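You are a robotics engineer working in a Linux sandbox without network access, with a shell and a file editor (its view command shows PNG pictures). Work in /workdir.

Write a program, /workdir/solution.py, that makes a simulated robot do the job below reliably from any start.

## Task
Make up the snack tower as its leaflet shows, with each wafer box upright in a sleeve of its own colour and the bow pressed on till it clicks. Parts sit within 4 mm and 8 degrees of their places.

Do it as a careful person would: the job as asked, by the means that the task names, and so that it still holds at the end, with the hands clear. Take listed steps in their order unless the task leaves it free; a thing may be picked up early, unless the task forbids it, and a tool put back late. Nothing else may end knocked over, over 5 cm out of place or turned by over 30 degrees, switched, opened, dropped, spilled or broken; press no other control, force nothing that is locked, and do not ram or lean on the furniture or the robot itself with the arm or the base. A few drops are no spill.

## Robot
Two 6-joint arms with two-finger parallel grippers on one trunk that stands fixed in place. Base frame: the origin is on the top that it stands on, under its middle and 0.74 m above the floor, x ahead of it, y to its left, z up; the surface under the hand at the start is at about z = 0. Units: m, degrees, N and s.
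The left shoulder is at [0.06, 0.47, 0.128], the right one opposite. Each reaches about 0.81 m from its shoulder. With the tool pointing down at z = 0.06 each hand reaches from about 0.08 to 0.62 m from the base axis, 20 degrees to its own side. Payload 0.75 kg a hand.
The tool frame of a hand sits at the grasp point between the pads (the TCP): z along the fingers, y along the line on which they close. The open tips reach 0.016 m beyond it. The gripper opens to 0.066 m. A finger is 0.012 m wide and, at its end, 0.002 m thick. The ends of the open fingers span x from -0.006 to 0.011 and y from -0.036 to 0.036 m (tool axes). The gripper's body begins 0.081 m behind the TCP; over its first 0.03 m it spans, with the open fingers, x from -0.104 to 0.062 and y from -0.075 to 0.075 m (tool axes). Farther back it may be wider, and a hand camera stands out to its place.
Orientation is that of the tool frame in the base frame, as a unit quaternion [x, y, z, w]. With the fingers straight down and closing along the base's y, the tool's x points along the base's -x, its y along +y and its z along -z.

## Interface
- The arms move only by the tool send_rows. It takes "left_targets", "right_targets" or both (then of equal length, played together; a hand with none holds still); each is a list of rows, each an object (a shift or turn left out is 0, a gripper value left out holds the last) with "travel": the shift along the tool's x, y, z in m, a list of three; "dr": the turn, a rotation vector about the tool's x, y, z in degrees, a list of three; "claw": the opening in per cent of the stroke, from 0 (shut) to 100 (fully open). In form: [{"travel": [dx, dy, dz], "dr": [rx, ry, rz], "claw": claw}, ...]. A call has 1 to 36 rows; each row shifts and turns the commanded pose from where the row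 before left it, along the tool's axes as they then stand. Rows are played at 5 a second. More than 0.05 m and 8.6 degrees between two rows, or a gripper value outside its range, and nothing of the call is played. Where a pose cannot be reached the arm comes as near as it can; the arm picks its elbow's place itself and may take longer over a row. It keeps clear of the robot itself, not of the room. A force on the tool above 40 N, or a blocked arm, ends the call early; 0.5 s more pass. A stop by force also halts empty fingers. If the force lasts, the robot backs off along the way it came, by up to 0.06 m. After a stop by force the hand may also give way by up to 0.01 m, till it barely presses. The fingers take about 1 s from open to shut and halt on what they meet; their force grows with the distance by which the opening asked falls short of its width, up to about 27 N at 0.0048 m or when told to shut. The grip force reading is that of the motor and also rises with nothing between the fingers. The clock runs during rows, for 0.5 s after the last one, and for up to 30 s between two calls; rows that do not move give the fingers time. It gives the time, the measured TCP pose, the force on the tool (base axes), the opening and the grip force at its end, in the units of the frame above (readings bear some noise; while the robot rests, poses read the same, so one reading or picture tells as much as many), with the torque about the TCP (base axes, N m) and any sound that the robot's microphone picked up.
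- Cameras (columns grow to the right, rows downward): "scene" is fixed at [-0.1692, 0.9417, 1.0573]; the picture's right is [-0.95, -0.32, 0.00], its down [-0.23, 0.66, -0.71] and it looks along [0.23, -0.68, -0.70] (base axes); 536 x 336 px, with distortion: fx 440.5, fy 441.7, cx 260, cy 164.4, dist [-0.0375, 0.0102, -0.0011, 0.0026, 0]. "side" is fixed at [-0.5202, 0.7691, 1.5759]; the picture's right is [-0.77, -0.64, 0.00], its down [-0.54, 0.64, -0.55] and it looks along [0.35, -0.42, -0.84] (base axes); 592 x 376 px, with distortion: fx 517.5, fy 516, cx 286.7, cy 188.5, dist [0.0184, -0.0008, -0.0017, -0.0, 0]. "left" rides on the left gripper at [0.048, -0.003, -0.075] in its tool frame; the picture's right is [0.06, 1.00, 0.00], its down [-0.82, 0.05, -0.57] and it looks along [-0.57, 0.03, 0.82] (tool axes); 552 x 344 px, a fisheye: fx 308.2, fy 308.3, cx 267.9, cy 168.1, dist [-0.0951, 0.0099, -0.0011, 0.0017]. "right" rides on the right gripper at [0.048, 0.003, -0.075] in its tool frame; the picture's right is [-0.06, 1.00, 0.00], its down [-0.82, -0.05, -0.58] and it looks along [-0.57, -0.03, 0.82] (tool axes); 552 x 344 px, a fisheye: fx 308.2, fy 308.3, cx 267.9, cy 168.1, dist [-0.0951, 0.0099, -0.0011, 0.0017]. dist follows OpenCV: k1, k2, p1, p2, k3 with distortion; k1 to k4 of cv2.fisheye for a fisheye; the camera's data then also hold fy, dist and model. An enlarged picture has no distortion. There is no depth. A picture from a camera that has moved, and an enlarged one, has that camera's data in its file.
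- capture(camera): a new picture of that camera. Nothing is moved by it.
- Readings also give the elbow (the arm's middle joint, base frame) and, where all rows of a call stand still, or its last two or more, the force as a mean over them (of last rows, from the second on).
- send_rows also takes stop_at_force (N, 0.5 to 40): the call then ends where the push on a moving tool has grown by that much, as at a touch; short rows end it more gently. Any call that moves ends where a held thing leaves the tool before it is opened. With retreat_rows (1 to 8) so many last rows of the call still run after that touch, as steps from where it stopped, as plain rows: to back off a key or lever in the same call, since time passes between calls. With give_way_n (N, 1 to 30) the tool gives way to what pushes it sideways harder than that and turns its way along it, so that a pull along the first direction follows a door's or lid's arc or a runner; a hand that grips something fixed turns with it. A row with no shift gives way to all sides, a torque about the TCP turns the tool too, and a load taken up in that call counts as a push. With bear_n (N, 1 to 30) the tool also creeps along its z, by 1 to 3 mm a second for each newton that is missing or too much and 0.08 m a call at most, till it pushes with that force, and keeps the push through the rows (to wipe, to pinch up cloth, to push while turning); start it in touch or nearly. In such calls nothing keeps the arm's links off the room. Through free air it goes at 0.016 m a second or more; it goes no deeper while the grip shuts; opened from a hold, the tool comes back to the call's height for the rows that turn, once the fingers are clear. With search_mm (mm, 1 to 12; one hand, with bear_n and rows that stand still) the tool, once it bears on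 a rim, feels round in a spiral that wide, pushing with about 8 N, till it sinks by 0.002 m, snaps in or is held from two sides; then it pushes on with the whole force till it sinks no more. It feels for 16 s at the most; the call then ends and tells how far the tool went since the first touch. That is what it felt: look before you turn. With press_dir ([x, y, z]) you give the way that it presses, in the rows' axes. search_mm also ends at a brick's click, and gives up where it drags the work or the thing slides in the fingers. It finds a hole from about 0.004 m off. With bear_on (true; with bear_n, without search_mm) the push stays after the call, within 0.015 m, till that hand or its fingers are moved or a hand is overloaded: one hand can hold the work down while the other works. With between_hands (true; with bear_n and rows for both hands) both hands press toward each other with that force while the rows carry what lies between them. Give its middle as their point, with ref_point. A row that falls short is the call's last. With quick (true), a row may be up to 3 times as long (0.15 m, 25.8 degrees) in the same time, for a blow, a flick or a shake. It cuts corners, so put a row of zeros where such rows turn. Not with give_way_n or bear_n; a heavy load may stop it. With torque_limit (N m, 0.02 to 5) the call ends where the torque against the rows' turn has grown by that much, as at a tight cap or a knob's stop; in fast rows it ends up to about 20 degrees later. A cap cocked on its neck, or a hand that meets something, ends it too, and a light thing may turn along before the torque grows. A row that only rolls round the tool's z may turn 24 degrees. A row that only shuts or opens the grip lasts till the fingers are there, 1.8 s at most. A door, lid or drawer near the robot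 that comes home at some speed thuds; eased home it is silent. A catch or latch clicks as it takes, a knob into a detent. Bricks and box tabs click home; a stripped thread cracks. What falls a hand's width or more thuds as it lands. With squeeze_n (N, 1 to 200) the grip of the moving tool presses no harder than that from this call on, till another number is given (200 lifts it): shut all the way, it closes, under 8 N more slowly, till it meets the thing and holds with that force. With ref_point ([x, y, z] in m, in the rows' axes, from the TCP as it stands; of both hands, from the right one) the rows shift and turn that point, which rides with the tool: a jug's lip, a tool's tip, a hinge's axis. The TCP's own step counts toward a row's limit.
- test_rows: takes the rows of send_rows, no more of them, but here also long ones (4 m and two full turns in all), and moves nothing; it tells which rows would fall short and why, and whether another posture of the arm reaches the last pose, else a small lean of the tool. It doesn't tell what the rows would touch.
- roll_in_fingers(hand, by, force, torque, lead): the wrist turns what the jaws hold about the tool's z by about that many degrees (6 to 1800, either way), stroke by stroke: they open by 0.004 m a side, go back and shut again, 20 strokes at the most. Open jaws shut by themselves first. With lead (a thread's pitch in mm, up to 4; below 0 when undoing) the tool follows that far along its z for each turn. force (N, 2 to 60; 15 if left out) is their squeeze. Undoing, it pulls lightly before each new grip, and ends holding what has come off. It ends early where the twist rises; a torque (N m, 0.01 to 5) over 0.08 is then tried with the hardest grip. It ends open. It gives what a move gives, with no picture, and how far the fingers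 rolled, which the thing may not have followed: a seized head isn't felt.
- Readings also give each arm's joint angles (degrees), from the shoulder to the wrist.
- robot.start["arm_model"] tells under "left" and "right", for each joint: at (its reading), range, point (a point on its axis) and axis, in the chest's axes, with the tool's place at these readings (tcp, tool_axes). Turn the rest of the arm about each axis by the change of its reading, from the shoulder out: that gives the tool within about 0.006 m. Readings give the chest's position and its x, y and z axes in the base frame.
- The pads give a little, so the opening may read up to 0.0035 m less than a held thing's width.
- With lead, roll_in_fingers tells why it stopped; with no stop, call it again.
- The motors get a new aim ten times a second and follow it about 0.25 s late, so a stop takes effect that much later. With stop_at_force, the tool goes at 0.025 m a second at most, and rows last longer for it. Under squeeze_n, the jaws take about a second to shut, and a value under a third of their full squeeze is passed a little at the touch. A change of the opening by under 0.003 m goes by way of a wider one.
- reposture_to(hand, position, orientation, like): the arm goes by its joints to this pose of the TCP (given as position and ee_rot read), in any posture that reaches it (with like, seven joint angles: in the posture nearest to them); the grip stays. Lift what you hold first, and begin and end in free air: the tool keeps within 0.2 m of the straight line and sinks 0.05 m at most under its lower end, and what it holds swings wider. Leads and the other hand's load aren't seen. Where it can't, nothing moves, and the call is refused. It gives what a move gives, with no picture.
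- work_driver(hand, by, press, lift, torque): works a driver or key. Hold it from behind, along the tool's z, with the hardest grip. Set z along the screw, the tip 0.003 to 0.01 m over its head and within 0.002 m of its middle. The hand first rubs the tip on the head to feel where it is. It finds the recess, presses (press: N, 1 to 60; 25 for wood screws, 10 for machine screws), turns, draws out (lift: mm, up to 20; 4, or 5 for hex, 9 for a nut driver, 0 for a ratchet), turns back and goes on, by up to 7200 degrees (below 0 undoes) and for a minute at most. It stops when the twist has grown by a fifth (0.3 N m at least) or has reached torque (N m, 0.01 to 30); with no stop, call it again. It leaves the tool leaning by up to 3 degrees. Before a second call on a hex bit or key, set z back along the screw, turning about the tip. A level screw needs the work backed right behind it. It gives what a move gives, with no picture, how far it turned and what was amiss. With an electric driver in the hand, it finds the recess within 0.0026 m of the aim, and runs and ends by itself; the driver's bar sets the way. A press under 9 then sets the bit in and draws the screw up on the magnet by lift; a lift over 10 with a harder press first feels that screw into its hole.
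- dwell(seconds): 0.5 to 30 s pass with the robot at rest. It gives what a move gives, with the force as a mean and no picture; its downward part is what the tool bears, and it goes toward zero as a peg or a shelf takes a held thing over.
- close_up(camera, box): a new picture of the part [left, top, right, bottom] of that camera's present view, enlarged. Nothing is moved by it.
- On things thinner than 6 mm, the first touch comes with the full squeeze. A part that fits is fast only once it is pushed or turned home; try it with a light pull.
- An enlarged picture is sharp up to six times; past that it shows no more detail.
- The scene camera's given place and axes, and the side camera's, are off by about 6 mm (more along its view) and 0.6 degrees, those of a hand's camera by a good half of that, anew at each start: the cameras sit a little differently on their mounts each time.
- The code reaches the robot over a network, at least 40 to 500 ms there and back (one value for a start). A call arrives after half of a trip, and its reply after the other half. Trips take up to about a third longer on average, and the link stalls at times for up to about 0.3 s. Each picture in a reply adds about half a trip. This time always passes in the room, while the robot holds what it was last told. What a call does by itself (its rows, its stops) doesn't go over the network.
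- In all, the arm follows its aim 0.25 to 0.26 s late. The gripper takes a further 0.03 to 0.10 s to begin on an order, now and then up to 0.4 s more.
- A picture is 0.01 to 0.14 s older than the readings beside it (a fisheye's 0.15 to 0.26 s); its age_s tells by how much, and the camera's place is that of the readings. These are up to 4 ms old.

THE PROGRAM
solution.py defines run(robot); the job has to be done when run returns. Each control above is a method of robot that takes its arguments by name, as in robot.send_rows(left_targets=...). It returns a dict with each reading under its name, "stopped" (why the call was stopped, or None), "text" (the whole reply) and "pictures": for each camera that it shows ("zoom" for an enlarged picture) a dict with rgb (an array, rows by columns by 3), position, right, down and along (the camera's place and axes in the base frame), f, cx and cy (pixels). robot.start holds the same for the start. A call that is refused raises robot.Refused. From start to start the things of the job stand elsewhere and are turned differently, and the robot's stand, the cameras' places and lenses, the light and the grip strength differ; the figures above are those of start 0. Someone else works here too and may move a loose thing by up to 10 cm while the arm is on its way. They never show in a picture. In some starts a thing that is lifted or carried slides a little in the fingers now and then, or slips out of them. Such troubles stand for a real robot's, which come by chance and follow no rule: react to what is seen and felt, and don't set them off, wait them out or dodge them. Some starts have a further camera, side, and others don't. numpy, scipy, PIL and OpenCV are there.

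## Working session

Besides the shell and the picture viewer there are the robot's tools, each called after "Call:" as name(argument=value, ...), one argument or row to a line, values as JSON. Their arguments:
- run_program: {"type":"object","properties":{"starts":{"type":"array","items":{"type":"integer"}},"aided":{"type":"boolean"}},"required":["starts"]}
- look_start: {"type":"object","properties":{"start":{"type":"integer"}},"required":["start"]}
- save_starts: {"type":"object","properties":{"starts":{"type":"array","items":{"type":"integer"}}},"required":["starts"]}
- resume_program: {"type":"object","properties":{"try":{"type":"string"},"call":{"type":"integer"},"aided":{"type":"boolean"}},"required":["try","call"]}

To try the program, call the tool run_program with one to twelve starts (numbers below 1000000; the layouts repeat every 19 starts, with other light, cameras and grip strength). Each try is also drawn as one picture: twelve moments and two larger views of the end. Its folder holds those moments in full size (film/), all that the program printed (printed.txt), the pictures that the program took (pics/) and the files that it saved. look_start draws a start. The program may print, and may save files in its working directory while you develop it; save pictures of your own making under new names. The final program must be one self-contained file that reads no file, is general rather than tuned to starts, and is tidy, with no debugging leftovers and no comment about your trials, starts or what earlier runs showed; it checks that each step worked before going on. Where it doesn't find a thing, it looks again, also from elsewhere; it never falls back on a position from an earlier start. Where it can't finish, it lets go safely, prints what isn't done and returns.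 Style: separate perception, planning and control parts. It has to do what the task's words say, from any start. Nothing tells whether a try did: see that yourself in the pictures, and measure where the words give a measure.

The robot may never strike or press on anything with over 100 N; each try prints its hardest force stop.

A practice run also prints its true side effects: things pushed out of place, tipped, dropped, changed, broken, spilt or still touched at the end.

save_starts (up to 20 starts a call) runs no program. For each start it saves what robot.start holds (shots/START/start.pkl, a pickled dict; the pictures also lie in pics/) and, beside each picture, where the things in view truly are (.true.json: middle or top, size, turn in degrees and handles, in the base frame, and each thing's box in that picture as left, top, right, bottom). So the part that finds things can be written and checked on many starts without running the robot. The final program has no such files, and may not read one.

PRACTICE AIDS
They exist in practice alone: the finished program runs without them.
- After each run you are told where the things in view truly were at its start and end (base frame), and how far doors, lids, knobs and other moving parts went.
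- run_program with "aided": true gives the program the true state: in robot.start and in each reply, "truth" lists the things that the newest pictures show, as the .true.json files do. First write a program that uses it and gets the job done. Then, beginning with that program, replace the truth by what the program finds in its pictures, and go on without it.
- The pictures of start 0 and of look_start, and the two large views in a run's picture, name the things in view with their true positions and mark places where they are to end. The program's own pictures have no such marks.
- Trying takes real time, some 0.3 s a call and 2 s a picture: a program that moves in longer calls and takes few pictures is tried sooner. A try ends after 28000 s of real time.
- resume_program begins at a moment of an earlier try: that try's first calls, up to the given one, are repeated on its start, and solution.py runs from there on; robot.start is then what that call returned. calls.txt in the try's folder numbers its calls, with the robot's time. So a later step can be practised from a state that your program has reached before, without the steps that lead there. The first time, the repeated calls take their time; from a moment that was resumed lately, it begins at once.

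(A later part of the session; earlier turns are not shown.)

```bash
cd /workdir; cat src/d_vision.py src/e_calibration.py
```

```text
# ======================================================================
# Perception: pictures, colours and fitting shapes to them
# ======================================================================

# Hue (degrees), saturation and greatest brightness of each colour, once the table top is balanced to grey.
COLOUR_RANGES = [
    (GREEN, (64, 150), (0.16, 2), 2),
    (GREEN, (49, 70), (0.30, 2), 0.36),
    (ORANGE, (10, 33.5), (0.58, 2), 2),
    (ORANGE, (10, 24), (0.25, 2), 2),
    (PURPLE, (250, 334), (0.14, 2), 2),
    (RED, (352, 368), (0.52, 2), 2),
    (PINK, (334, 357), (0.24, 0.58), 2),
    (GOLD, (30, 66), (0.57, 2), 2),
    (GOLD, (43, 66), (0.20, 2), 2),
    (WOOD, (26, 41), (0.27, 0.55), 2),
    (GREY, (-180, 540), (-1, 0.12), 2),
]
# How much an edge counts where the colour beside it is off; the glossy tubes mirror what is around them.
OFF_COLOUR = np.where(np.arange(ANY + 1) == PURPLE, 0.6, 0.25)
RIBBON_GRAIN = 0.0013
# Views keep their maps as whole numbers, with so many levels to the unit.
LEVELS = 127


def band(value, low, high, softness):
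    return np.clip(np.minimum(value - low, high - value) / softness + 0.5, 0, 1)


def colour_shares(rgb):
    """For each pixel, how well it matches each colour (0 to 1)."""
    hue, saturation, value = cv2.split(cv2.cvtColor(rgb, cv2.COLOR_RGB2HSV))
    shares = np.zeros((*hue.shape, ANY + 1), np.float32)
    lit = band(value * saturation, 0.035, 2, 0.03)
    for colour, (low, high), saturations, brightest in COLOUR_RANGES:
        middle = (low + high) / 2
        match = band(wrapped(hue - middle, 360) + middle, low, high, 4) * band(saturation, *saturations, 0.1)
        match *= band(value, 0.25, 2, 0.1) if colour == GREY else lit * band(value, -1, brightest, 0.08)
        shares[..., colour] = np.maximum(shares[..., colour], match)
    shares[..., BLACK] = band(value, -1, 0.33, 0.15) * band(value * saturation, -1, 0.07, 0.04)
    return shares


def white_balance(pictures):
    """Channel gains that turn the colourless parts of the pictures grey."""
    pixels = np.concatenate([p["rgb"][::4, ::4].reshape(-1, 3) for p in pictures]).astype(np.float32)
    pixels = pixels[(pixels.max(1) > 90) & (pixels.max(1) < 235)]
    gains = np.ones(3, np.float32)
    for limit in (0.3, 0.2, 0.15):
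        balanced = pixels * gains
        grey = pixels[np.ptp(balanced, axis=1) < limit * balanced.max(1)]
        gains = 1 / np.median(grey / grey.mean(1, keepdims=True), axis=0)
    return gains


def small_holes(mask):
    """The holes in a mask that are smaller than the blob around them, as print on a coloured face is."""
    filled = ndimage.binary_fill_holes(mask)
    labels, count = ndimage.label(filled)
    solid = ndimage.mean(mask, labels, np.arange(count + 1)) > 0.5
    return filled & solid[labels]


def camera_pose(picture):
    u, _, vt = np.linalg.svd(np.array([picture["right"], picture["down"], picture["along"]]).T)
    return pose(picture["position"], u @ vt)


class View:
    """A hand camera's picture with its pose; what the fingers or the solids in `screens` hide counts as not seen."""

    def __init__(self, picture, gains, tool, mount, opening):
        self.picture, self.f = picture, picture["f"]
        self.tool, self.pose, self.screens = tool, tool @ mount, []
        raw = picture["rgb"]
        rgb = cv2.GaussianBlur(np.clip(raw * gains / 255, 0, 1).astype(np.float32), (0, 0), 0.6)
        self.lab = np.int16(cv2.cvtColor(rgb, cv2.COLOR_RGB2Lab) * LEVELS)
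        self.shares = np.int8(colour_shares(rgb) * LEVELS + 0.5)
        self.glare = ndimage.binary_opening(raw.min(2) > 205, iterations=2)
        covered = np.uint8(ndimage.binary_opening(raw.max(2) < 4, iterations=3))
        for outline in finger_outlines(opening) if opening is not None else []:
            cv2.fillPoly(covered, [np.int32(self.project(apply(tool, densified(outline, 8))).round())], 1)
        self.seen = cv2.dilate(covered, np.ones((7, 7), np.uint8)) == 0
        self.seen[[0, 1, -2, -1]] = self.seen[:, [0, 1, -2, -1]] = False

    @cached_property
    def evidence(self):
        """For each pixel and colour: 1 where it shows, -1 where the ground shows, near 0 where that is hidden."""
        shares = np.float32(self.shares) / LEVELS
        for colour in (GREEN, ORANGE, PURPLE, RED):
            closed = cv2.morphologyEx(shares[..., colour], cv2.MORPH_CLOSE, np.ones((5, 5), np.uint8))
            shares[..., colour] = np.maximum(closed, small_holes(closed > 0.5))
        screen = np.maximum(shares[..., [GREEN, ORANGE, PURPLE, RED, PINK, BLACK]].max(2) * 0.6, self.glare * 0.8)
        evidence = shares - (1 - shares) * (1 - screen[..., None])
        return np.int8(np.round(cv2.GaussianBlur(evidence, (0, 0), 1.2) * LEVELS) * self.seen[..., None])

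    def evidence_for(self, colours, pixels):
        return self.evidence[(*self.index(pixels), colours)] / np.float32(LEVELS)

    def moved(self, T):
        other = copy.copy(self)
        other.tool, other.pose = T @ self.tool, T @ self.pose
        return other

    def cover(self, solids):
        """The pixels that some solids take up."""
        mask = np.zeros(self.seen.shape, np.uint8)
        for solid in solids:
            cv2.fillConvexPoly(mask, cv2.convexHull(np.int32(self.project(solid.corners).clip(-999, 999).round())), 1)
        return mask

    def explain(self, solids):
        """Takes the colours of known solids out of the evidence."""
        for solid in solids:
            self.evidence[cv2.dilate(self.cover([solid]), np.ones((5, 5), np.uint8)) > 0, solid.colour] = 0

    def shows(self, points):
        shown, rays = self.seen[self.index(self.project(points))], np.atleast_2d(points - self.eye)
        for screen in self.screens:
            shown = shown & (screen.hit(self.eye, rays) > 1).reshape(shown.shape)
        return shown

    @property
    def eye(self):
        return self.pose[:3, 3]

    def project(self, points):
        return self.pixels(apply(inverse(self.pose), points))

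    def pixels(self, local):
        """Pixel coordinates of points given in the camera's own axes."""
        p = self.picture
        x, y, z = local[..., 0], local[..., 1], local[..., 2]
        if p.get("model") == "fisheye":
            radius = np.sqrt(x * x + y * y) + 1e-9
            angle = np.arctan2(radius, z)
            square, (k1, k2, k3, k4) = np.minimum(angle * angle, 2), p["dist"]
            scale = angle * (1 + square * (k1 + square * (k2 + square * (k3 + square * k4)))) / radius
        else:
            scale = 1 / np.maximum(z, 1e-3)
        return np.stack([p["f"] * scale * x + p["cx"], p.get("fy", p["f"]) * scale * y + p["cy"]], -1)

    def index(self, pixels):
        """Rows and columns of the nearest pixels; points outside land on the unseen border."""
        height, width = self.seen.shape
        return (np.clip(pixels[..., 1] + 0.5, 0, height - 1).astype(np.intp),
                np.clip(pixels[..., 0] + 0.5, 0, width - 1).astype(np.intp))


@dataclass
class Fit:
    pose: np.ndarray
    quality: float
    samples: int
    information: np.ndarray


def shape_edges(shape, others=()):
    """A source of edges for fit_edges: those of a shape that show past itself and other solids."""
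    def edges(view, T):
        solids = shape.at(T)
        points, directions = joined([solid.edges(view.eye) for solid in solids])
        distance, rays = np.linalg.norm(points - view.eye, axis=1), unit(points - view.eye)
        aside = unit(np.cross(rays, directions)) * 1.5 / view.f
        depth, colours = cast(solids + list(others), view.eye, np.concatenate([rays, rays - aside, rays + aside]))
        shows = depth[:len(rays)] > distance - 0.0006
        return points[shows], directions[shows], colours.reshape(3, -1)[1:].T[shows]
    return edges


def finger_edges(opening):
    """A source of edges for fit_edges: the straight sides and the tips of both fingers."""
    def edges(_, T):
        pieces = []
        for outline, colours in zip(finger_outlines(opening), ([ANY, BLACK], [BLACK, ANY])):
            points, directions = joined([segment(a, b) for a, b in zip(outline[:3], outline[1:4])])
            pieces.append((apply(T, points), directions @ T[:3, :3].T, np.tile(colours, (len(points), 1))))
        return joined(pieces)
    return edges


def trace_edges(view, points, directions, colours, origin, span, ribbon_grain=RIBBON_GRAIN):
    """Searches across each model edge for picture edges with the right colours on both sides.

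    Gives their offsets, their strengths, and how a pose step about origin shifts the model edge. Offsets count in
    pixels, but in coarser steps along the ragged outline of the red ribbon.
    """
    ragged = (colours == RED).any(1, keepdims=True)
    grain = np.maximum(np.linalg.norm(points - view.eye, axis=1, keepdims=True) / view.f, ribbon_grain * ragged)
    across = unit(np.cross(points - view.eye, directions))
    at = view.project(points)
    step = view.project(points + across * grain) - at
    ticks = np.arange(-span - 2, span + 2.1, 0.5)
    path = (at[:, None] + ticks[:, None] * step[:, None]).astype(np.float32)
    rows, columns = view.index(path)
    profile = cv2.remap(view.lab, path[..., 0], path[..., 1], cv2.INTER_LINEAR) / np.float32(LEVELS)
    slope = np.linalg.norm(profile[:, 2:] - profile[:, :-2], axis=2)
    before, peak, after = slope[:, 2:-4], slope[:, 3:-3], slope[:, 4:-2]
    offsets = ticks[4:-4] + 0.25 * np.clip((before - after) / np.minimum(before - 2 * peak + after, -1e-6), -1, 1)
    strength = (peak >= before) * (peak > after) * peak ** 2 / (peak ** 2 + 2.5 ** 2)
    for side, window in enumerate((np.s_[:, :-8], np.s_[:, 8:])):
        own, other = colours[:, side, None], colours[:, 1 - side, None]
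        pixel = rows[window], columns[window]
        foreign = 1 - 0.85 / LEVELS * view.shares[(*pixel, other)]
        native = OFF_COLOUR[own] + (1 - OFF_COLOUR[own]) / LEVELS * view.shares[(*pixel, own)]
        strength *= view.seen[pixel] * np.where((own == ANY) | (own == GOLD), foreign, native)
    shows = view.seen[view.index(at)] & (colours != RED).any(1)
    jacobian = np.c_[across, np.cross(points - origin, across)] / grain
    return offsets[shows], strength[shows], jacobian[shows], (colours[:, 0] != colours[:, 1])[shows]


def fit_edges(edges, T, views, spread, spans=(8, 4, 2), prior=None, ribbon_grain=RIBBON_GRAIN):
    """Refines a pose till the model's edges lie on the pictures' edges.

    spread is the doubt about the prior pose (T if none is given): three shifts and three turns.
    """
    prior, stiffness = T if prior is None else prior, np.diag(1 / np.square(spread))
    for span in spans:
        sources = [(view, *edges(view, T)) for view in views]
        traces = [trace_edges(*source, T[:3, 3], span, ribbon_grain) for source in sources if len(source[1])]
        if not sum(len(trace[0]) for trace in traces):
            return Fit(T, 0.0, 0, stiffness)
        offsets, strength, jacobian, telling = joined(traces)
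        step, away = np.zeros(6), step_between(prior, T)
        for width in np.geomspace(span / 2, max(0.6, span / 6), 7):
            misses = offsets - (jacobian @ step)[:, None]
            votes = strength * np.exp(-0.5 * (misses / width) ** 2)
            total = votes.sum(1) + 0.08
            information = jacobian.T @ (jacobian * (votes.sum(1) / total)[:, None]) / max(1.0, width) ** 2
            pull = jacobian.T @ ((votes * misses).sum(1) / total) / max(1.0, width) ** 2
            step += np.linalg.solve(information + stiffness, pull - stiffness @ (away + step))
        T = nudged(T, step)
    support = (strength * np.exp(-0.5 * (offsets - (jacobian @ step)[:, None]) ** 2)).max(1)
    return Fit(T, float(support[telling].sum() / (telling.sum() + 1)), int(telling.sum()), information + stiffness)


def doubt(shift, turn, height=None, tilt=None):
    """A spread for fit_edges from metres and degrees; height and tilt may be known better than the rest."""
    tilt = turn if tilt is None else tilt
    return np.array([shift, shift, shift if height is None else height, tilt * DEG, tilt * DEG, turn * DEG])


def coverage(shape, poses, views):
    """For each pose: the evidence for the shape's colours over its outline, and the area that tells anything."""
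    gain, area = np.zeros(len(poses)), np.zeros(len(poses))
    points, normals = np.float32(shape.points), np.float32(shape.normals)
    for view in views:
        M = np.float32(inverse(view.pose) @ poses)
        local = points @ M[:, :3, :3].transpose(0, 2, 1) + M[:, None, :3, 3]
        eye = -np.einsum("nij,ni->nj", M[:, :3, :3], M[:, :3, 3])
        facing = np.maximum(eye @ normals.T - (points * normals).sum(1), 0) / np.linalg.norm(eye, axis=1)[:, None]
        evidence = facing * view.evidence_for(shape.colours, view.pixels(local))
        gain, area = gain + evidence.sum(1), area + np.abs(evidence).sum(1)
    return gain, area


def nudged_many(T, steps):
    poses = np.tile(T, (len(steps), 1, 1))
    poses[:, :3, 3] += steps[:, :3]
    poses[:, :3, :3] = Rotation.from_rotvec(steps[:, 3:]).as_matrix() @ T[:3, :3]
    return poses


def climb(shape, T, views, spread, rounds=6, count=60):
    """Improves a pose by random search on its coverage; gives the pose and that coverage."""
    for scale in np.geomspace(1, 0.2, rounds):
        steps = RANDOM.normal(size=(count, 6)) * spread * scale
        steps[0] = 0
        order = np.argsort(-coverage(shape, nudged_many(T, steps), views)[0])
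        poses = nudged_many(T, np.array([steps[order[0]], steps[order[:count // 10]].mean(0)]))
        gains = coverage(shape, poses, views)[0]
        T = poses[gains.argmax()]
    return T, gains.max()


def level_poses(xs, ys, z, yaws):
    steps = grid(xs, ys, [z], [0], [0], yaws)
    return nudged_many(np.eye(4), steps)


def ranked(shape, poses, views):
    """The poses in the order of their coverage, the best first."""
    gains = np.concatenate([coverage(shape, part, views)[0] for part in np.array_split(poses, len(poses) // 400 + 1)])
    return poses[np.argsort(-gains)]


def best_of(shape, poses, views):
    return ranked(shape, poses, views)[0]


# ======================================================================
# Perception: where the hands and their cameras truly are
# ======================================================================

OFFSET_DOUBT = np.radians([1.5, 1.0, 1.0, 3.5, 2.0, 2.5])
SHIFT_DOUBT = 0.005
VIEW_DOUBT = doubt(0.0012, 0.45)


class Trouble(Exception):
    """A step did not work; the message says what was seen or felt."""


class Hindrance(Trouble):
    """A trouble that has left all things where they were."""


# Besides troubles: the errors in which a fit or a plan ends that has nothing to go by.
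SETBACKS = Trouble, ValueError, IndexError, cv2.error


@dataclass
class Shot:
    """A picture with the joint angles that were read and the opening of the fingers."""

    picture: dict
    joints: np.ndarray
    opening: float


class HandEye:
    """Turns an arm's readings and pictures into true poses and views."""

    def __init__(self, side, mount):
        self.side, self.mount = side, mount
        self.offsets, self.gains, self.open_view = np.zeros(6), np.ones(3), None

    def view(self, shot):
        tool = tool_pose(self.side, shot.joints + self.offsets)
        return View(shot.picture, self.gains, tool, self.mount, shot.opening)

    def learn_mount(self, shots):
        """Finds the camera's place on the hand from where the open fingers show."""
        self.gains = white_balance([shot.picture for shot in shots])
        views = [View(shot.picture, self.gains, np.eye(4), self.mount, None) for shot in shots[::2]]
        fit = fit_edges(finger_edges(shots[0].opening), np.eye(4), views, doubt(0.004, 0.25), (40, 28, 18, 10, 5, 2))
        if fit.quality < 0.35:
            raise Trouble(f"the {self.side} camera does not show its fingers")
        self.mount = inverse(fit.pose) @ self.mount
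        self.open_view = self.view(shots[0])

    def view_from(self, tool):
        """A stand-in for the view with the open hand at this pose; it tells what would be in the picture."""
        return self.open_view.moved(tool @ inverse(self.open_view.tool))


def search_base(view):
    """The tower base's rough pose from one view, with nothing known about it."""
    post = Shape("post", [POST])
    T = best_of(post, level_poses(np.arange(0.08, 0.5, 0.01), np.arange(-0.2, 0.2, 0.01), BOARD_TOP, [0]), [view])
    near = np.array([-0.008, 0, 0.008])
    return best_of(BASE, level_poses(T[0, 3] + near, T[1, 3] + near, BOARD_TOP, np.arange(0, 120, 8) * DEG), [view])


def sight_base(view, guess, shift):
    """Fits the tower base in a view whose own pose may be off by some degrees."""
    rough, _ = climb(BASE, guess, [view], doubt(shift, 3, 0.002, 1), rounds=8)
    return fit_edges(shape_edges(BASE), rough, [view], doubt(0.02, 4), (10, 7, 5, 3, 2))


def solve_offsets(hands, sightings, base):
    """Sets the joint offsets with which all sightings show the base at one place; gives that place."""
    def unpack(x):
        return dict(zip(hands, x[4:].reshape(-1, 6))), pose(x[:3], rot_z(x[3]))

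    def errors(x):
        offsets, T = unpack(x)
        parts = [weight @ step_between(T, tool_pose(side, joints + offsets[side]) @ in_tool)
                 for side, joints, in_tool, weight in sightings]
        for side, offset in offsets.items():
            usual = joints_for(side, pose([0.28, 0.2 * SIDES[side], 0.1], pointing_down()))
            shift = (tool_pose(side, usual + offset) - tool_pose(side, usual))[:3, 3]
            parts += [offset / OFFSET_DOUBT, shift / SHIFT_DOUBT]
        return np.concatenate([*parts, [(x[2] - BOARD_TOP) / 0.0005]])

    first = np.concatenate([base[:3, 3], [heading(base[:, 0])], *(hand.offsets for hand in hands.values())])
    offsets, base = unpack(least_squares(errors, first, loss="soft_l1", f_scale=2, x_scale=0.01).x)
    for side, hand in hands.items():
        hand.offsets = offsets[side]
    return base


def calibrate(hands, shots):
    """Learns both arms' errors from their shots of the tower base; gives the base's pose."""
    sightings, base = [], None
    for side, hand in hands.items():
        hand.learn_mount(shots[side])
        waiting = list(shots[side])
        for shot in shots[side] * 2:
            if not any(shot is other for other in waiting):
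                continue
            view, own = hand.view(shot), sum(entry[0] == side for entry in sightings)
            if own:
                fit = sight_base(view, base, 0.015 / own)
            else:
                guess = search_base(view)
                if base is not None:
                    turn = heading(base[:, 0]) + wrapped(heading(guess[:, 0]) - heading(base[:, 0]), 120 * DEG)
                    guess = pose(guess[:3, 3], rot_z(turn))
                fit = sight_base(view, guess, 0.004)
            if fit.quality > 0.42 and fit.samples > 300:
                covariance = 4 * np.linalg.inv(fit.information) + np.diag(VIEW_DOUBT ** 2)
                weight = np.linalg.inv(np.linalg.cholesky(covariance))
                sightings.append((side, shot.joints, inverse(view.tool) @ fit.pose, weight))
                base = solve_offsets(hands, sightings, fit.pose if base is None else base)
                waiting = [other for other in waiting if other is not shot]
        if len(shots[side]) - len(waiting) < 2:
            raise Trouble(f"the {side} camera does not find the tower base")
    return base
```

```bash
cd /workdir; cat src/f_finding.py src/i_world.py
```

```text
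# ======================================================================
# Perception: finding the things on the table
# ======================================================================

TABLE = np.arange(-0.14, 0.68, 0.008), np.arange(-0.56, 0.56, 0.008), (0.012, 0.04)


@dataclass(eq=False)
class Thing:
    shape: Shape
    pose: np.ndarray
    inspected: bool = False
    barred: frozenset = frozenset()  # the pairs of an arm and a grip that did not get to it

    @property
    def solids(self):
        return self.shape.at(self.pose)

    @property
    def lying(self):
        return self.pose[2, 2] < 0.8

    @property
    def doubtful(self):
        return self.lying and not self.inspected

    @property
    def middle(self):
        return apply(self.pose, [0, 0, (self.shape.bottom + self.shape.top) / 2])


def solids_of(things):
    return [solid for thing in things for solid in thing.solids]


def distance_from(solids, points):
    return np.min([solid.distance(points) for solid in solids] or [np.ones(len(points))], axis=0)


def match(shape, T, views):
    """How well the shape's colours show at a pose, from -1 to 1; 0 where nothing of it is seen."""
    gain, area = coverage(shape, T[None], views)
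    return gain[0] / (area[0] + 1e-4)


def open_match(thing, views, others):
    """Like match, but only for faces that no other thing hides; one seen at a slant may mirror and counts less."""
    points, normals = apply(thing.pose, thing.shape.points), thing.shape.normals @ thing.pose[:3, :3].T
    solids, gain, area = thing.solids + solids_of(other for other in others if other is not thing), 0.0, 1e-4
    for view in views:
        rays = unit(points - view.eye)
        shows = cast(solids, view.eye, rays)[0] > np.linalg.norm(points - view.eye, axis=1) - 0.002
        evidence = view.evidence_for(thing.shape.colours, view.project(points))
        weighted = shows * np.maximum(-(rays * normals).sum(1), 0) * -(rays * unit(normals)).sum(1) * evidence
        gain, area = gain + weighted.sum(), area + np.abs(weighted).sum()
    return gain / area


def votes(colour, points, views):
    """For each point, how far the views agree that it has this colour."""
    total, count = np.full(len(points), -0.1), 0.7
    for view in views:
        evidence = view.evidence_for(colour, view.project(points)) * view.shows(points)
        total, count = total + evidence, count + np.abs(evidence)
    return total / count


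def seeds(colour, views, space=TABLE):
    """Places in a grid where something of this colour may be, the likeliest first."""
    points = grid(*space)
    score = votes(colour, points, views).reshape([len(axis) for axis in space])
    score = ndimage.gaussian_filter(np.maximum(score + 0.1, 0), (1.3, 1.3, 0))
    peaks = (score == ndimage.maximum_filter(score, (4, 4, 3))) & (score > 0.04)
    return points[peaks.ravel()][np.argsort(-score[peaks])][:30]


def redness(view):
    """1 where a view shows red, even in deep shade, and -1 where it shows something else."""
    lightness, a, b = np.float32(view.lab).transpose(2, 0, 1) / LEVELS
    red = band(np.degrees(np.arctan2(b, a)), 10, 48, 10) * band(a / (lightness + 16), 0.17, 9, 0.15)
    red = cv2.morphologyEx(red, cv2.MORPH_CLOSE, np.ones((5, 5), np.uint8))
    return np.float32(2 * np.maximum(red, small_holes(red > 0.5)) - 1) * view.seen


def outline_match(thing, view, evidence):
    """Slides a thing's outline to where it takes in most evidence; gives that as an area, and the middle's pixel."""
    grain, mask = norm(view.eye - thing.middle) / view.f, view.cover(thing.solids)
    left, top, width, height = cv2.boundingRect(mask)
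    slack = int(0.018 / grain)
    window = np.pad(evidence, slack)[top:top + height + 2 * slack, left:left + width + 2 * slack]
    gains = cv2.matchTemplate(window, np.float32(mask[top:top + height, left:left + width]), cv2.TM_CCORR)
    _, gain, _, shift = cv2.minMaxLoc(gains)
    return gain * grain ** 2, *(view.project(thing.middle) + shift - slack)


def bow_pose(near, views):
    """The pose of the bow near a point; its outline tells which way the stem points."""
    attitudes = [(0, 0), (180, 0), *itertools.product((45, 70, 90, 110, 135, 157), range(0, 360, 15))]
    centred = [pose(R=rot_z(yaw * DEG) @ rot_y(tilt * DEG)) @ pose(-UP * BOW.top / 2) for tilt, yaw in attitudes]
    matches = np.array([[outline_match(Thing(BOW, shifted(T, near)), view, evidence) for T in centred]
                        for view in views for evidence in [redness(view)]])
    best = np.argmax(matches[..., 0].mean(0) * [0.97 if tilt else 1 for tilt, _ in attitudes])
    weights, pixels = np.maximum(matches[:, best, :1], 0) / BOW.top ** 2, matches[:, best, 1:]

    def errors(middle):
        return np.r_[np.ravel(weights * ([view.project(middle) for view in views] - pixels)), (middle - near) / 0.02]
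    return shifted(centred[best], least_squares(errors, near, loss="soft_l1", x_scale=0.01).x)


def resting_poses(shape, seed, views):
    """For each way in which the shape can rest, its best pose near a seed."""
    shifts = np.arange(-2, 3) * 0.009
    for R in shape.rests:
        period = shape.period if R[2, 2] > 0.99 else np.pi
        steps = grid(shifts, shifts, [0], [0], [0], np.arange(0, period + 1e-6, 16 * DEG))
        centred = seed[:2] - R[:2, 2] * (shape.bottom + shape.top) / 2
        T = best_of(shape, nudged_many(shape.resting(R, centred, BOARD_TOP / 2), steps), views)
        yield climb(shape, T, views, doubt(0.005, 8, 0.003, 0 if R[2, 2] > 0.99 else 5))[0]


def tumbled_poses(shape, seed, views):
    """The best poses near a seed for a part that may lie in any way but upside down."""
    steps = np.c_[RANDOM.normal(size=(4000, 3)) * 0.01, Rotation.from_quat(RANDOM.normal(size=(4000, 4))).as_rotvec()]
    poses = nudged_many(pose(seed), steps) @ pose(-UP * (shape.bottom + shape.top) / 2)
    for T in ranked(shape, poses[poses[:, 2, 2] > -0.2], views)[:5]:
        yield climb(shape, T, views, doubt(0.006, 12), 8)[0]


def refit(thing, views, others, height=0.002):
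    """Fits a thing that is roughly known; one that stands upright is kept so, and near its height."""
    near = [other for other in others
            if norm(other.middle - thing.middle) < 0.2 and other.shape not in (BOARD, LEAFLET)]
    upright = thing.pose[2, 2] > 0.998
    spread = doubt(0.005, 8, height, 0.4) if upright else doubt(0.005, 8, 0.002, 5)
    return fit_edges(shape_edges(thing.shape, solids_of(near)), thing.pose, views, spread, (6, 4, 2),
                     levelled(thing.pose) if upright else None)


def nearest_views(views, point):
    return sorted((view for view in views if view.shows(point)), key=lambda view: norm(view.eye - point))[:8]


def undazzled(thing, views):
    """The views in which no glare washes out the thing."""
    points = apply(thing.pose, thing.shape.points)
    return [view for view in views if view.glare[view.index(view.project(points))].mean() < 0.15]


def confirm(thing, views, others, height=0.002):
    """The thing as the views show it near its known pose, or None; under glare its outline has to do."""
    others, clear = [other for other in others if other is not thing], undazzled(thing, views)
    views = clear or views
    if thing.shape is BOW and len(nearest_views(views, thing.middle)) > 1:
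        thing, starts = replace(thing, inspected=False), [bow_pose(thing.middle, nearest_views(views, thing.middle))]
    else:
        turn_shows = thing.shape.period > 0 or thing.lying
        spreads = doubt(0.003, 4 * turn_shows, 0, 0), doubt(0.008, 12 * turn_shows, 0, 0)
        starts = [thing.pose] + [climb(thing.shape, thing.pose, views, spread, 7, 80)[0] for spread in spreads]
    fit = max((refit(replace(thing, pose=T), views, others, height) for T in starts), key=lambda fit: fit.quality)
    seen = replace(thing, pose=fit.pose)
    coloured = fit.quality + 0.4 * open_match(seen, views, others) > 0.5
    return seen if fit.quality > 0.3 and (coloured or not clear) else None


def part_near(shape, seed, views, known, rough_poses):
    """The thing of this shape that at least two views show near a seed, or None."""
    views = nearest_views(views, seed)
    if len(views) < 2:
        return None
    starts = [bow_pose(seed, views)] if shape is BOW else rough_poses(shape, seed, views)
    fit = max((refit(Thing(shape, T), views, known) for T in starts),
              key=lambda fit: fit.quality * coverage(shape, fit.pose[None], views)[0][0])
    return Thing(shape, fit.pose) if fit.quality > 0.33 and match(shape, fit.pose, views) > 0.3 else None


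def find_parts(shape, count, views, known, space=TABLE, rough_poses=resting_poses):
    """Up to `count` more things of this shape; what they cover is taken out of the views' evidence."""
    found, tried = [], np.empty((0, 3))
    for _ in range(count + 6):
        fresh = [seed for seed in (seeds(shape.colour, views, space) if len(found) < count else [])
                 if distance_from(solids_of(known + found), seed) > 0.002
                 and np.all(np.linalg.norm(tried - seed, axis=1) > 0.02)]
        if not fresh:
            break
        thing = part_near(shape, fresh[0], views, known + found, rough_poses)
        if thing:
            found.append(thing)
            for view in views:
                view.explain(thing.solids)
        else:
            tried = np.vstack([tried, fresh[0]])
    return found


def print_balance(thing, views):
    """From 1, where the white print lies toward the upper end of the thing's pose, to -1 for the other end."""
    if thing.shape is TUBE:
        angle, z = grid(np.arange(36) * 10 * DEG, np.linspace(0.002, 0.011, 7)).T
        normals = np.c_[np.cos(angle), np.sin(angle), 0 * z]
        points = 0.011 * normals + np.outer(z, UP)
    else:
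        points = grid([-0.008, 0.008], np.linspace(-0.017, 0.017, 18), np.linspace(0.02, 0.038, 12))
        normals = points * [1 / 0.008, 0, 0]
    totals = np.zeros(2)
    for view in views:
        lightness = np.float32(view.lab[..., 0]) / LEVELS
        strokes = cv2.morphologyEx(lightness, cv2.MORPH_TOPHAT, np.ones((9, 9), np.uint8)) / (lightness + 20)
        ends = [apply(thing.pose, points * [1, 1, sign]) for sign in (1, -1)]
        facing = (unit(view.eye - ends[0]) * (normals @ thing.pose[:3, :3].T)).sum(1)
        weight = np.maximum(facing - 0.3, 0) * view.shows(ends[0]) * view.shows(ends[1])
        totals += [weight @ np.maximum(strokes[view.index(view.project(end))] - 0.03, 0) for end in ends]
    return (totals[0] - totals[1]) / (totals.sum() + 0.3)


def peg_turn(base, views):
    """The base looks the same every 120 degrees but for its square peg; gives the pose in which that fits too."""
    def quality(T):
        edges = shape_edges(PEG, BASE.at(T))
        return sum(fit_edges(edges, T, [view], doubt(0.002, 0.5), (4, 2)).quality for view in views)

    return max((base @ pose(R=rot_z(k * 120 * DEG)) for k in range(3)), key=quality)


def level_ground(views, board, standing):
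    """Spots on the board and the table near it: x, y, z and the radius of the level ground around each."""
    xs, ys = np.arange(-0.32, 0.33, 0.01), np.arange(-0.48, 0.49, 0.01)
    local = grid(xs, ys, [0])
    on_board = np.all(np.abs(local[:, :2]) < PLANK.half[:2], axis=1)
    local[on_board, 2] = BOARD_TOP
    points = apply(board.pose, local)
    bare = np.where(on_board, votes(WOOD, points, views), votes(GREY, points, views)) > 0
    bare |= distance_from(solids_of(standing), points + UP * 0.02) < 0.02
    bare &= (distance_from(HOLDERS, local + UP * 0.005) > 0.005) & (points[:, 0] > 0)
    radius = sum(ndimage.distance_transform_edt(np.pad((bare & side).reshape(len(xs), -1), 1))[1:-1, 1:-1]
                 for side in (on_board, ~on_board)).ravel() * 0.01 - 0.005
    return np.c_[points, radius][radius > 0.02]


def held_edges(shape, around_it):
    """A source of edges for fit_edges, without those that other solids hide or back with the same colour."""
    alike = [replace(solid, half=solid.half + 0.004, wall=0.0) for solid in around_it if solid.colour == shape.colour]
    hiding = [replace(solid, half=solid.half + 0.002 * (solid.colour == RED)) for solid in around_it
              if shape.colour == PURPLE and solid.colour in (RED, PINK)]

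    def edges(view, T):
        points, directions, colours = shape_edges(shape, hiding)(view, T)
        backed = np.isfinite([solid.hit(view.eye, unit(points - view.eye)) for solid in alike]).any(0)
        keep = ~(backed & (colours == shape.colour).any(1) & (colours == ANY).any(1))
        return points[keep], directions[keep], colours[keep]
    return edges


def find_held(shape, slip, views, around_it, spread):
    """How a held part has shifted in the fingers; all is given in the tool's axes.

    It is first looked for within the spread of its last slip, and then ever farther along and round the pads.
    """
    edges = held_edges(shape, around_it)
    best = fit_edges(edges, slip, views, spread, (10, 6, 3, 2))
    for size, enough in ((1, 0.7), (3, 0.45)):
        if best.quality < enough:
            wide = np.maximum(spread, size * np.array([0.004, 0, 0.004, 0, 6 * DEG, 0]))
            start = climb(shape, slip, views, wide, rounds=8 + size, count=100 * size)[0]
            fit = fit_edges(edges, start, views, wide, (10, 6, 3, 2), slip)
            best = fit if fit.quality > best.quality + 0.1 and fit.samples > 0.7 * best.samples else best
    return best


def find_stem(grip, slip, prior, views, around_it):
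    """Refines the shift of a held bow on its stem, whose outline is sharper than that of its loops."""
    stem, loops = Shape("stem", [STEM]).moved(inverse(grip)), LOOPS.moved(inverse(grip))

    def edges(view, T):
        return shape_edges(stem, [loops.moved(T), *around_it])(view, T)
    return fit_edges(edges, slip, views, doubt(0.004, 3), (12, 8, 4, 2), prior, ribbon_grain=0)


def find_board(views, base):
    x, y = base.pose[:2, 3]
    poses = level_poses(x + np.arange(-0.16, 0.16, 0.02), y + np.arange(-0.16, 0.16, 0.02), 0, np.radians([-10, 0, 10]))
    T, _ = climb(BOARD, best_of(BOARD, poses, views[::2]), views[::2], doubt(0.012, 4, 0, 0))
    return fit_edges(shape_edges(Shape("plank", [PLANK])), T, views, doubt(0.02, 4, 1e-4, 0.01), (12, 6, 3))


def find_leaflet(views):
    poses = level_poses(np.arange(0.3, 0.75, 0.015), np.arange(-0.3, 0.3, 0.015), 0, np.radians([-15, 0, 15]))
    T, _ = climb(LEAFLET, best_of(LEAFLET, poses, views), views, doubt(0.008, 5, 0, 0), rounds=10)
    face = Shape("card", [block(ANY, (0.3, 0.42), -0.002, 0, (0.15, 0)).moved(CARD), DRAWINGS[0]])
    return fit_edges(shape_edges(face), T, views, doubt(0.01, 3, 1e-4, 0.01), (6, 3))


# ======================================================================
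# Perception: what is known of the tower and the table
# ======================================================================

HOVER = 0.014
LOW_THINGS = block(ANY, (1.0, 1.3), 0, 0.14, (0.3, 0))
FAR_THINGS = block(ANY, (0.4, 0.7), 0, 0.28, (0.7, 0))
NEAREST_WALL = WALL_BEHIND.moved(pose([0.24, 0, 0]))


@dataclass(eq=False)
class Seat:
    """A part's place on its host; it is entered straight down over the depth."""

    shape: Shape
    host: Thing
    local: np.ndarray
    depth: float
    filled: bool = False

    @property
    def pose(self):
        return self.host.pose @ self.local

    @property
    def entry(self):
        return self.depth + HOVER

    @property
    def rises(self):
        return 0.002, self.depth + HOVER / 2

    def miss(self, T):
        """How far a part at T is from sitting here, in metres and radians; it cannot truly be too deep."""
        local = inverse(self.pose) @ T
        turn = abs(wrapped(heading(local[:, 0]), self.shape.period)) if self.shape.period else 0.0
        return norm([*local[:2, 3], max(local[2, 3], -0.4 * local[2, 3])]), max(turn, np.arccos(min(1, local[2, 2])))


def seat_in(socket, shape, host):
    return Seat(shape, host, socket.frame @ pose(UP * (shape.top - socket.half[2])), 2 * socket.half[2])


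class World:
    """The tower with its seats in the leaflet's order, the loose parts and the things around them."""

    def __init__(self):
        self.base, self.tier = Thing(BASE, np.eye(4)), Thing(TIER, np.eye(4))
        self.steps = [
            [seat_in(sleeve, GREEN_BOX if sleeve.colour == GREEN else ORANGE_BOX, self.base) for sleeve in SLEEVES],
            [Seat(TIER, self.base, pose(UP * POST_TOP), PEG.top - POST_TOP)],
            [Seat(BOW, self.tier, pose(UP * KNOB_TOP), PIN_TOP - KNOB_TOP)],
            [seat_in(ring, TUBE, self.tier) for ring in RINGS],
        ]
        self.seats, self.tier_seat = sum(self.steps, []), self.steps[1][0]
        self.loose, self.board, self.leaflet, self.ground = [], None, None, None

    @property
    def open_seats(self):
        """The empty seats of the first step that is not finished."""
        return next(filter(None, ([seat for seat in step if not seat.filled] for step in self.steps)), [])

    @property
    def placed(self):
        return {seat: self.tier if seat is self.tier_seat else Thing(seat.shape, seat.pose)
                for seat in self.seats if seat.filled}

    @property
    def tower(self):
        return [self.base, Thing(PEG, self.base.pose), *self.placed.values()]

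    @property
    def things(self):
        return [*self.tower, *filter(None, (self.board, self.leaflet)), *self.loose] if self.board else []

    @property
    def tower_top(self):
        return max(solid.corners[:, 2].max() for solid in solids_of(self.tower))

    @property
    def unsure(self):
        """The space that things may take up while it is not known where they are."""
        tall = cylinder(ANY, 0.3, 0, self.tower_top, self.base.pose[:2, 3]) if self.board else NEAREST_WALL
        return [LOW_THINGS, tall] + [FAR_THINGS] * (self.leaflet is None)

    @property
    def screens(self):
        """The big solids that hide loose parts from some sides."""
        card = self.leaflet.solids[:1] if self.leaflet else []
        return MAST + card + ([PLATE.moved(self.tier.pose)] if self.tier_seat.filled else [])

    def missing(self, shape):
        """How many parts of this shape are neither on the tower nor known to lie about."""
        return (sum(seat.shape is shape and not seat.filled for seat in self.seats)
                - sum(thing.shape is shape for thing in self.loose))

    def grounded(self, thing):
        """The thing set on the board or the table, if it seems to be near that."""
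        ground = BOARD_TOP * (PLANK.distance(apply(inverse(self.board.pose), thing.pose[:3, 3]) * [1, 1, 0]) < 0.001)
        T = levelled(thing.pose) if thing.pose[2, 2] > 0.998 else thing.pose
        T = thing.shape.resting(T[:3, :3], T[:2, 3], ground)
        return replace(thing, pose=T) if -0.006 < T[2, 3] - thing.pose[2, 3] < 0.008 else thing

    def shift_tower(self, host, T):
        """Takes a new pose of the base or the tier, and moves the other one along."""
        change = T @ np.linalg.inv(host.pose)
        self.base.pose, self.tier.pose = change @ self.base.pose, change @ self.tier.pose

    def sight_host(self, host, view, hidden_by=()):
        """The pose of the base or the tier as this view shows it, or None."""
        others = solids_of(thing for thing in self.tower if thing is not host) + list(hidden_by)
        fit = fit_edges(shape_edges(host.shape, others), host.pose, [view], doubt(0.004, 2, 0.002, 0.5),
                        (12, 8, 5, 3, 2), levelled(host.pose))
        return fit.pose if fit.quality > (0.36 if fit.samples > 60 else 0.5) and fit.samples > 24 else None

    def follow_host(self, host, view, hidden_by):
        """Moves the tower to where this view shows it, and tells whether it does."""
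        seen = self.sight_host(host, view, hidden_by)
        if seen is not None:
            self.shift_tower(host, seen)
        return seen is not None

    def find_tower(self, views):
        """Finds the tower as built so far, which may have been moved."""
        solids = [solid.moved(inverse(self.base.pose)) for thing in self.tower if thing.shape is not PEG
                  for solid in thing.solids]
        whole = Shape("tower", solids, [solid for solid in solids if solid.colour not in (GOLD, WOOD)])
        x, y, yaw = *self.base.pose[:2, 3], heading(self.base.pose[:, 0])
        views, near = nearest_views(views, self.base.middle), np.arange(-0.12, 0.121, 0.015)

        def fit_from(T):
            return fit_edges(shape_edges(whole), T, views, doubt(0.005, 4, 0.0003, 0.1), (10, 6, 3, 2))

        fit = fit_from(pose([x, y, BOARD_TOP], rot_z(yaw)))
        poses = level_poses(x + near, y + near, BOARD_TOP, yaw + np.radians([-40, -20, 0, 20, 40]))
        poses = ranked(whole, poses, views) if fit.quality < 0.3 else []
        for _ in range(4):
            if fit.quality < 0.3:
                start = climb(whole, poses[0], views, doubt(0.008, 8, 0, 0))[0]
                fit = max(fit, fit_from(start), key=lambda fit: fit.quality)
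                poses = poses[np.linalg.norm(poses[:, :3, 3] - poses[0, :3, 3], axis=1) > 0.03]
        if fit.quality < 0.2:
            raise Trouble("the tower does not show")
        self.shift_tower(self.base, fit.pose)

    def review_tower(self, views):
        """Finds the tower, and empties the seats whose parts do not show; the bow is fast once it has clicked."""
        self.find_tower(views)
        unaccounted = [Thing(TIER, self.tier_seat.pose)] * self.missing(TIER)
        for seat, thing in self.placed.items():
            others = [other for other in self.tower + unaccounted if norm(other.pose - thing.pose) > 1e-9]
            seat.filled = seat.shape is BOW or open_match(thing, nearest_views(views, thing.middle), others) > -0.4

    def take_stock(self, views):
        """Brings all that is known up to date with views of the whole table."""
        self.review_tower(views)
        for view in views:
            view.explain(solids_of(self.tower))
        self.board, leaflet = Thing(BOARD, find_board(views, self.base).pose), find_leaflet(views)
        self.leaflet = Thing(LEAFLET, leaflet.pose) if leaflet.quality > 0.35 else self.leaflet
        for view in views:
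            view.screens = self.screens
        kept = [confirm(thing, nearest_views(views, thing.middle), self.things, 0.0007) for thing in self.loose]
        self.loose = [self.grounded(thing) for thing in kept if thing]
        for view in views:
            view.explain(solids_of(self.loose))
        for seat in self.open_seats:
            showing = nearest_views(views, seat.pose[:3, 3])
            thing = self.missing(seat.shape) and confirm(Thing(seat.shape, seat.pose), showing, self.things, 0.005)
            if thing:
                if seat.shape is BOW or not self.accept(seat, thing.pose):
                    self.loose.append(thing)
                for view in views:
                    view.explain(thing.solids)
        for shape in GRIPS:
            self.loose += map(self.grounded, find_parts(shape, self.missing(shape), views, self.things))
        near = np.arange(-0.14, 0.141, 0.008)
        tower = self.base.pose[0, 3] + near, self.base.pose[1, 3] + near, np.arange(0.025, self.tower_top, 0.012)
        for shape in {seat.shape for seat in self.open_seats}:
            self.loose += find_parts(shape, self.missing(shape), views, self.things, tower, tumbled_poses)
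        self.ground = level_ground(views, self.board, [thing for thing in self.loose if not thing.lying])

    def accept(self, seat, T):
        """Counts a seat as filled if a part at T sits in it."""
        distance, angle = seat.miss(T)
        seat.filled = distance < 0.005 and angle < 8 * DEG
        if seat.filled and seat is self.tier_seat:
            self.tier.pose = T
        return seat.filled

    def leads(self, views):
        """Places where the colour of a missing part shows."""
        places = [seed for shape in GRIPS if self.missing(shape) for seed in seeds(shape.colour, views)[:4]]
        return np.reshape(places, (-1, 3))
```

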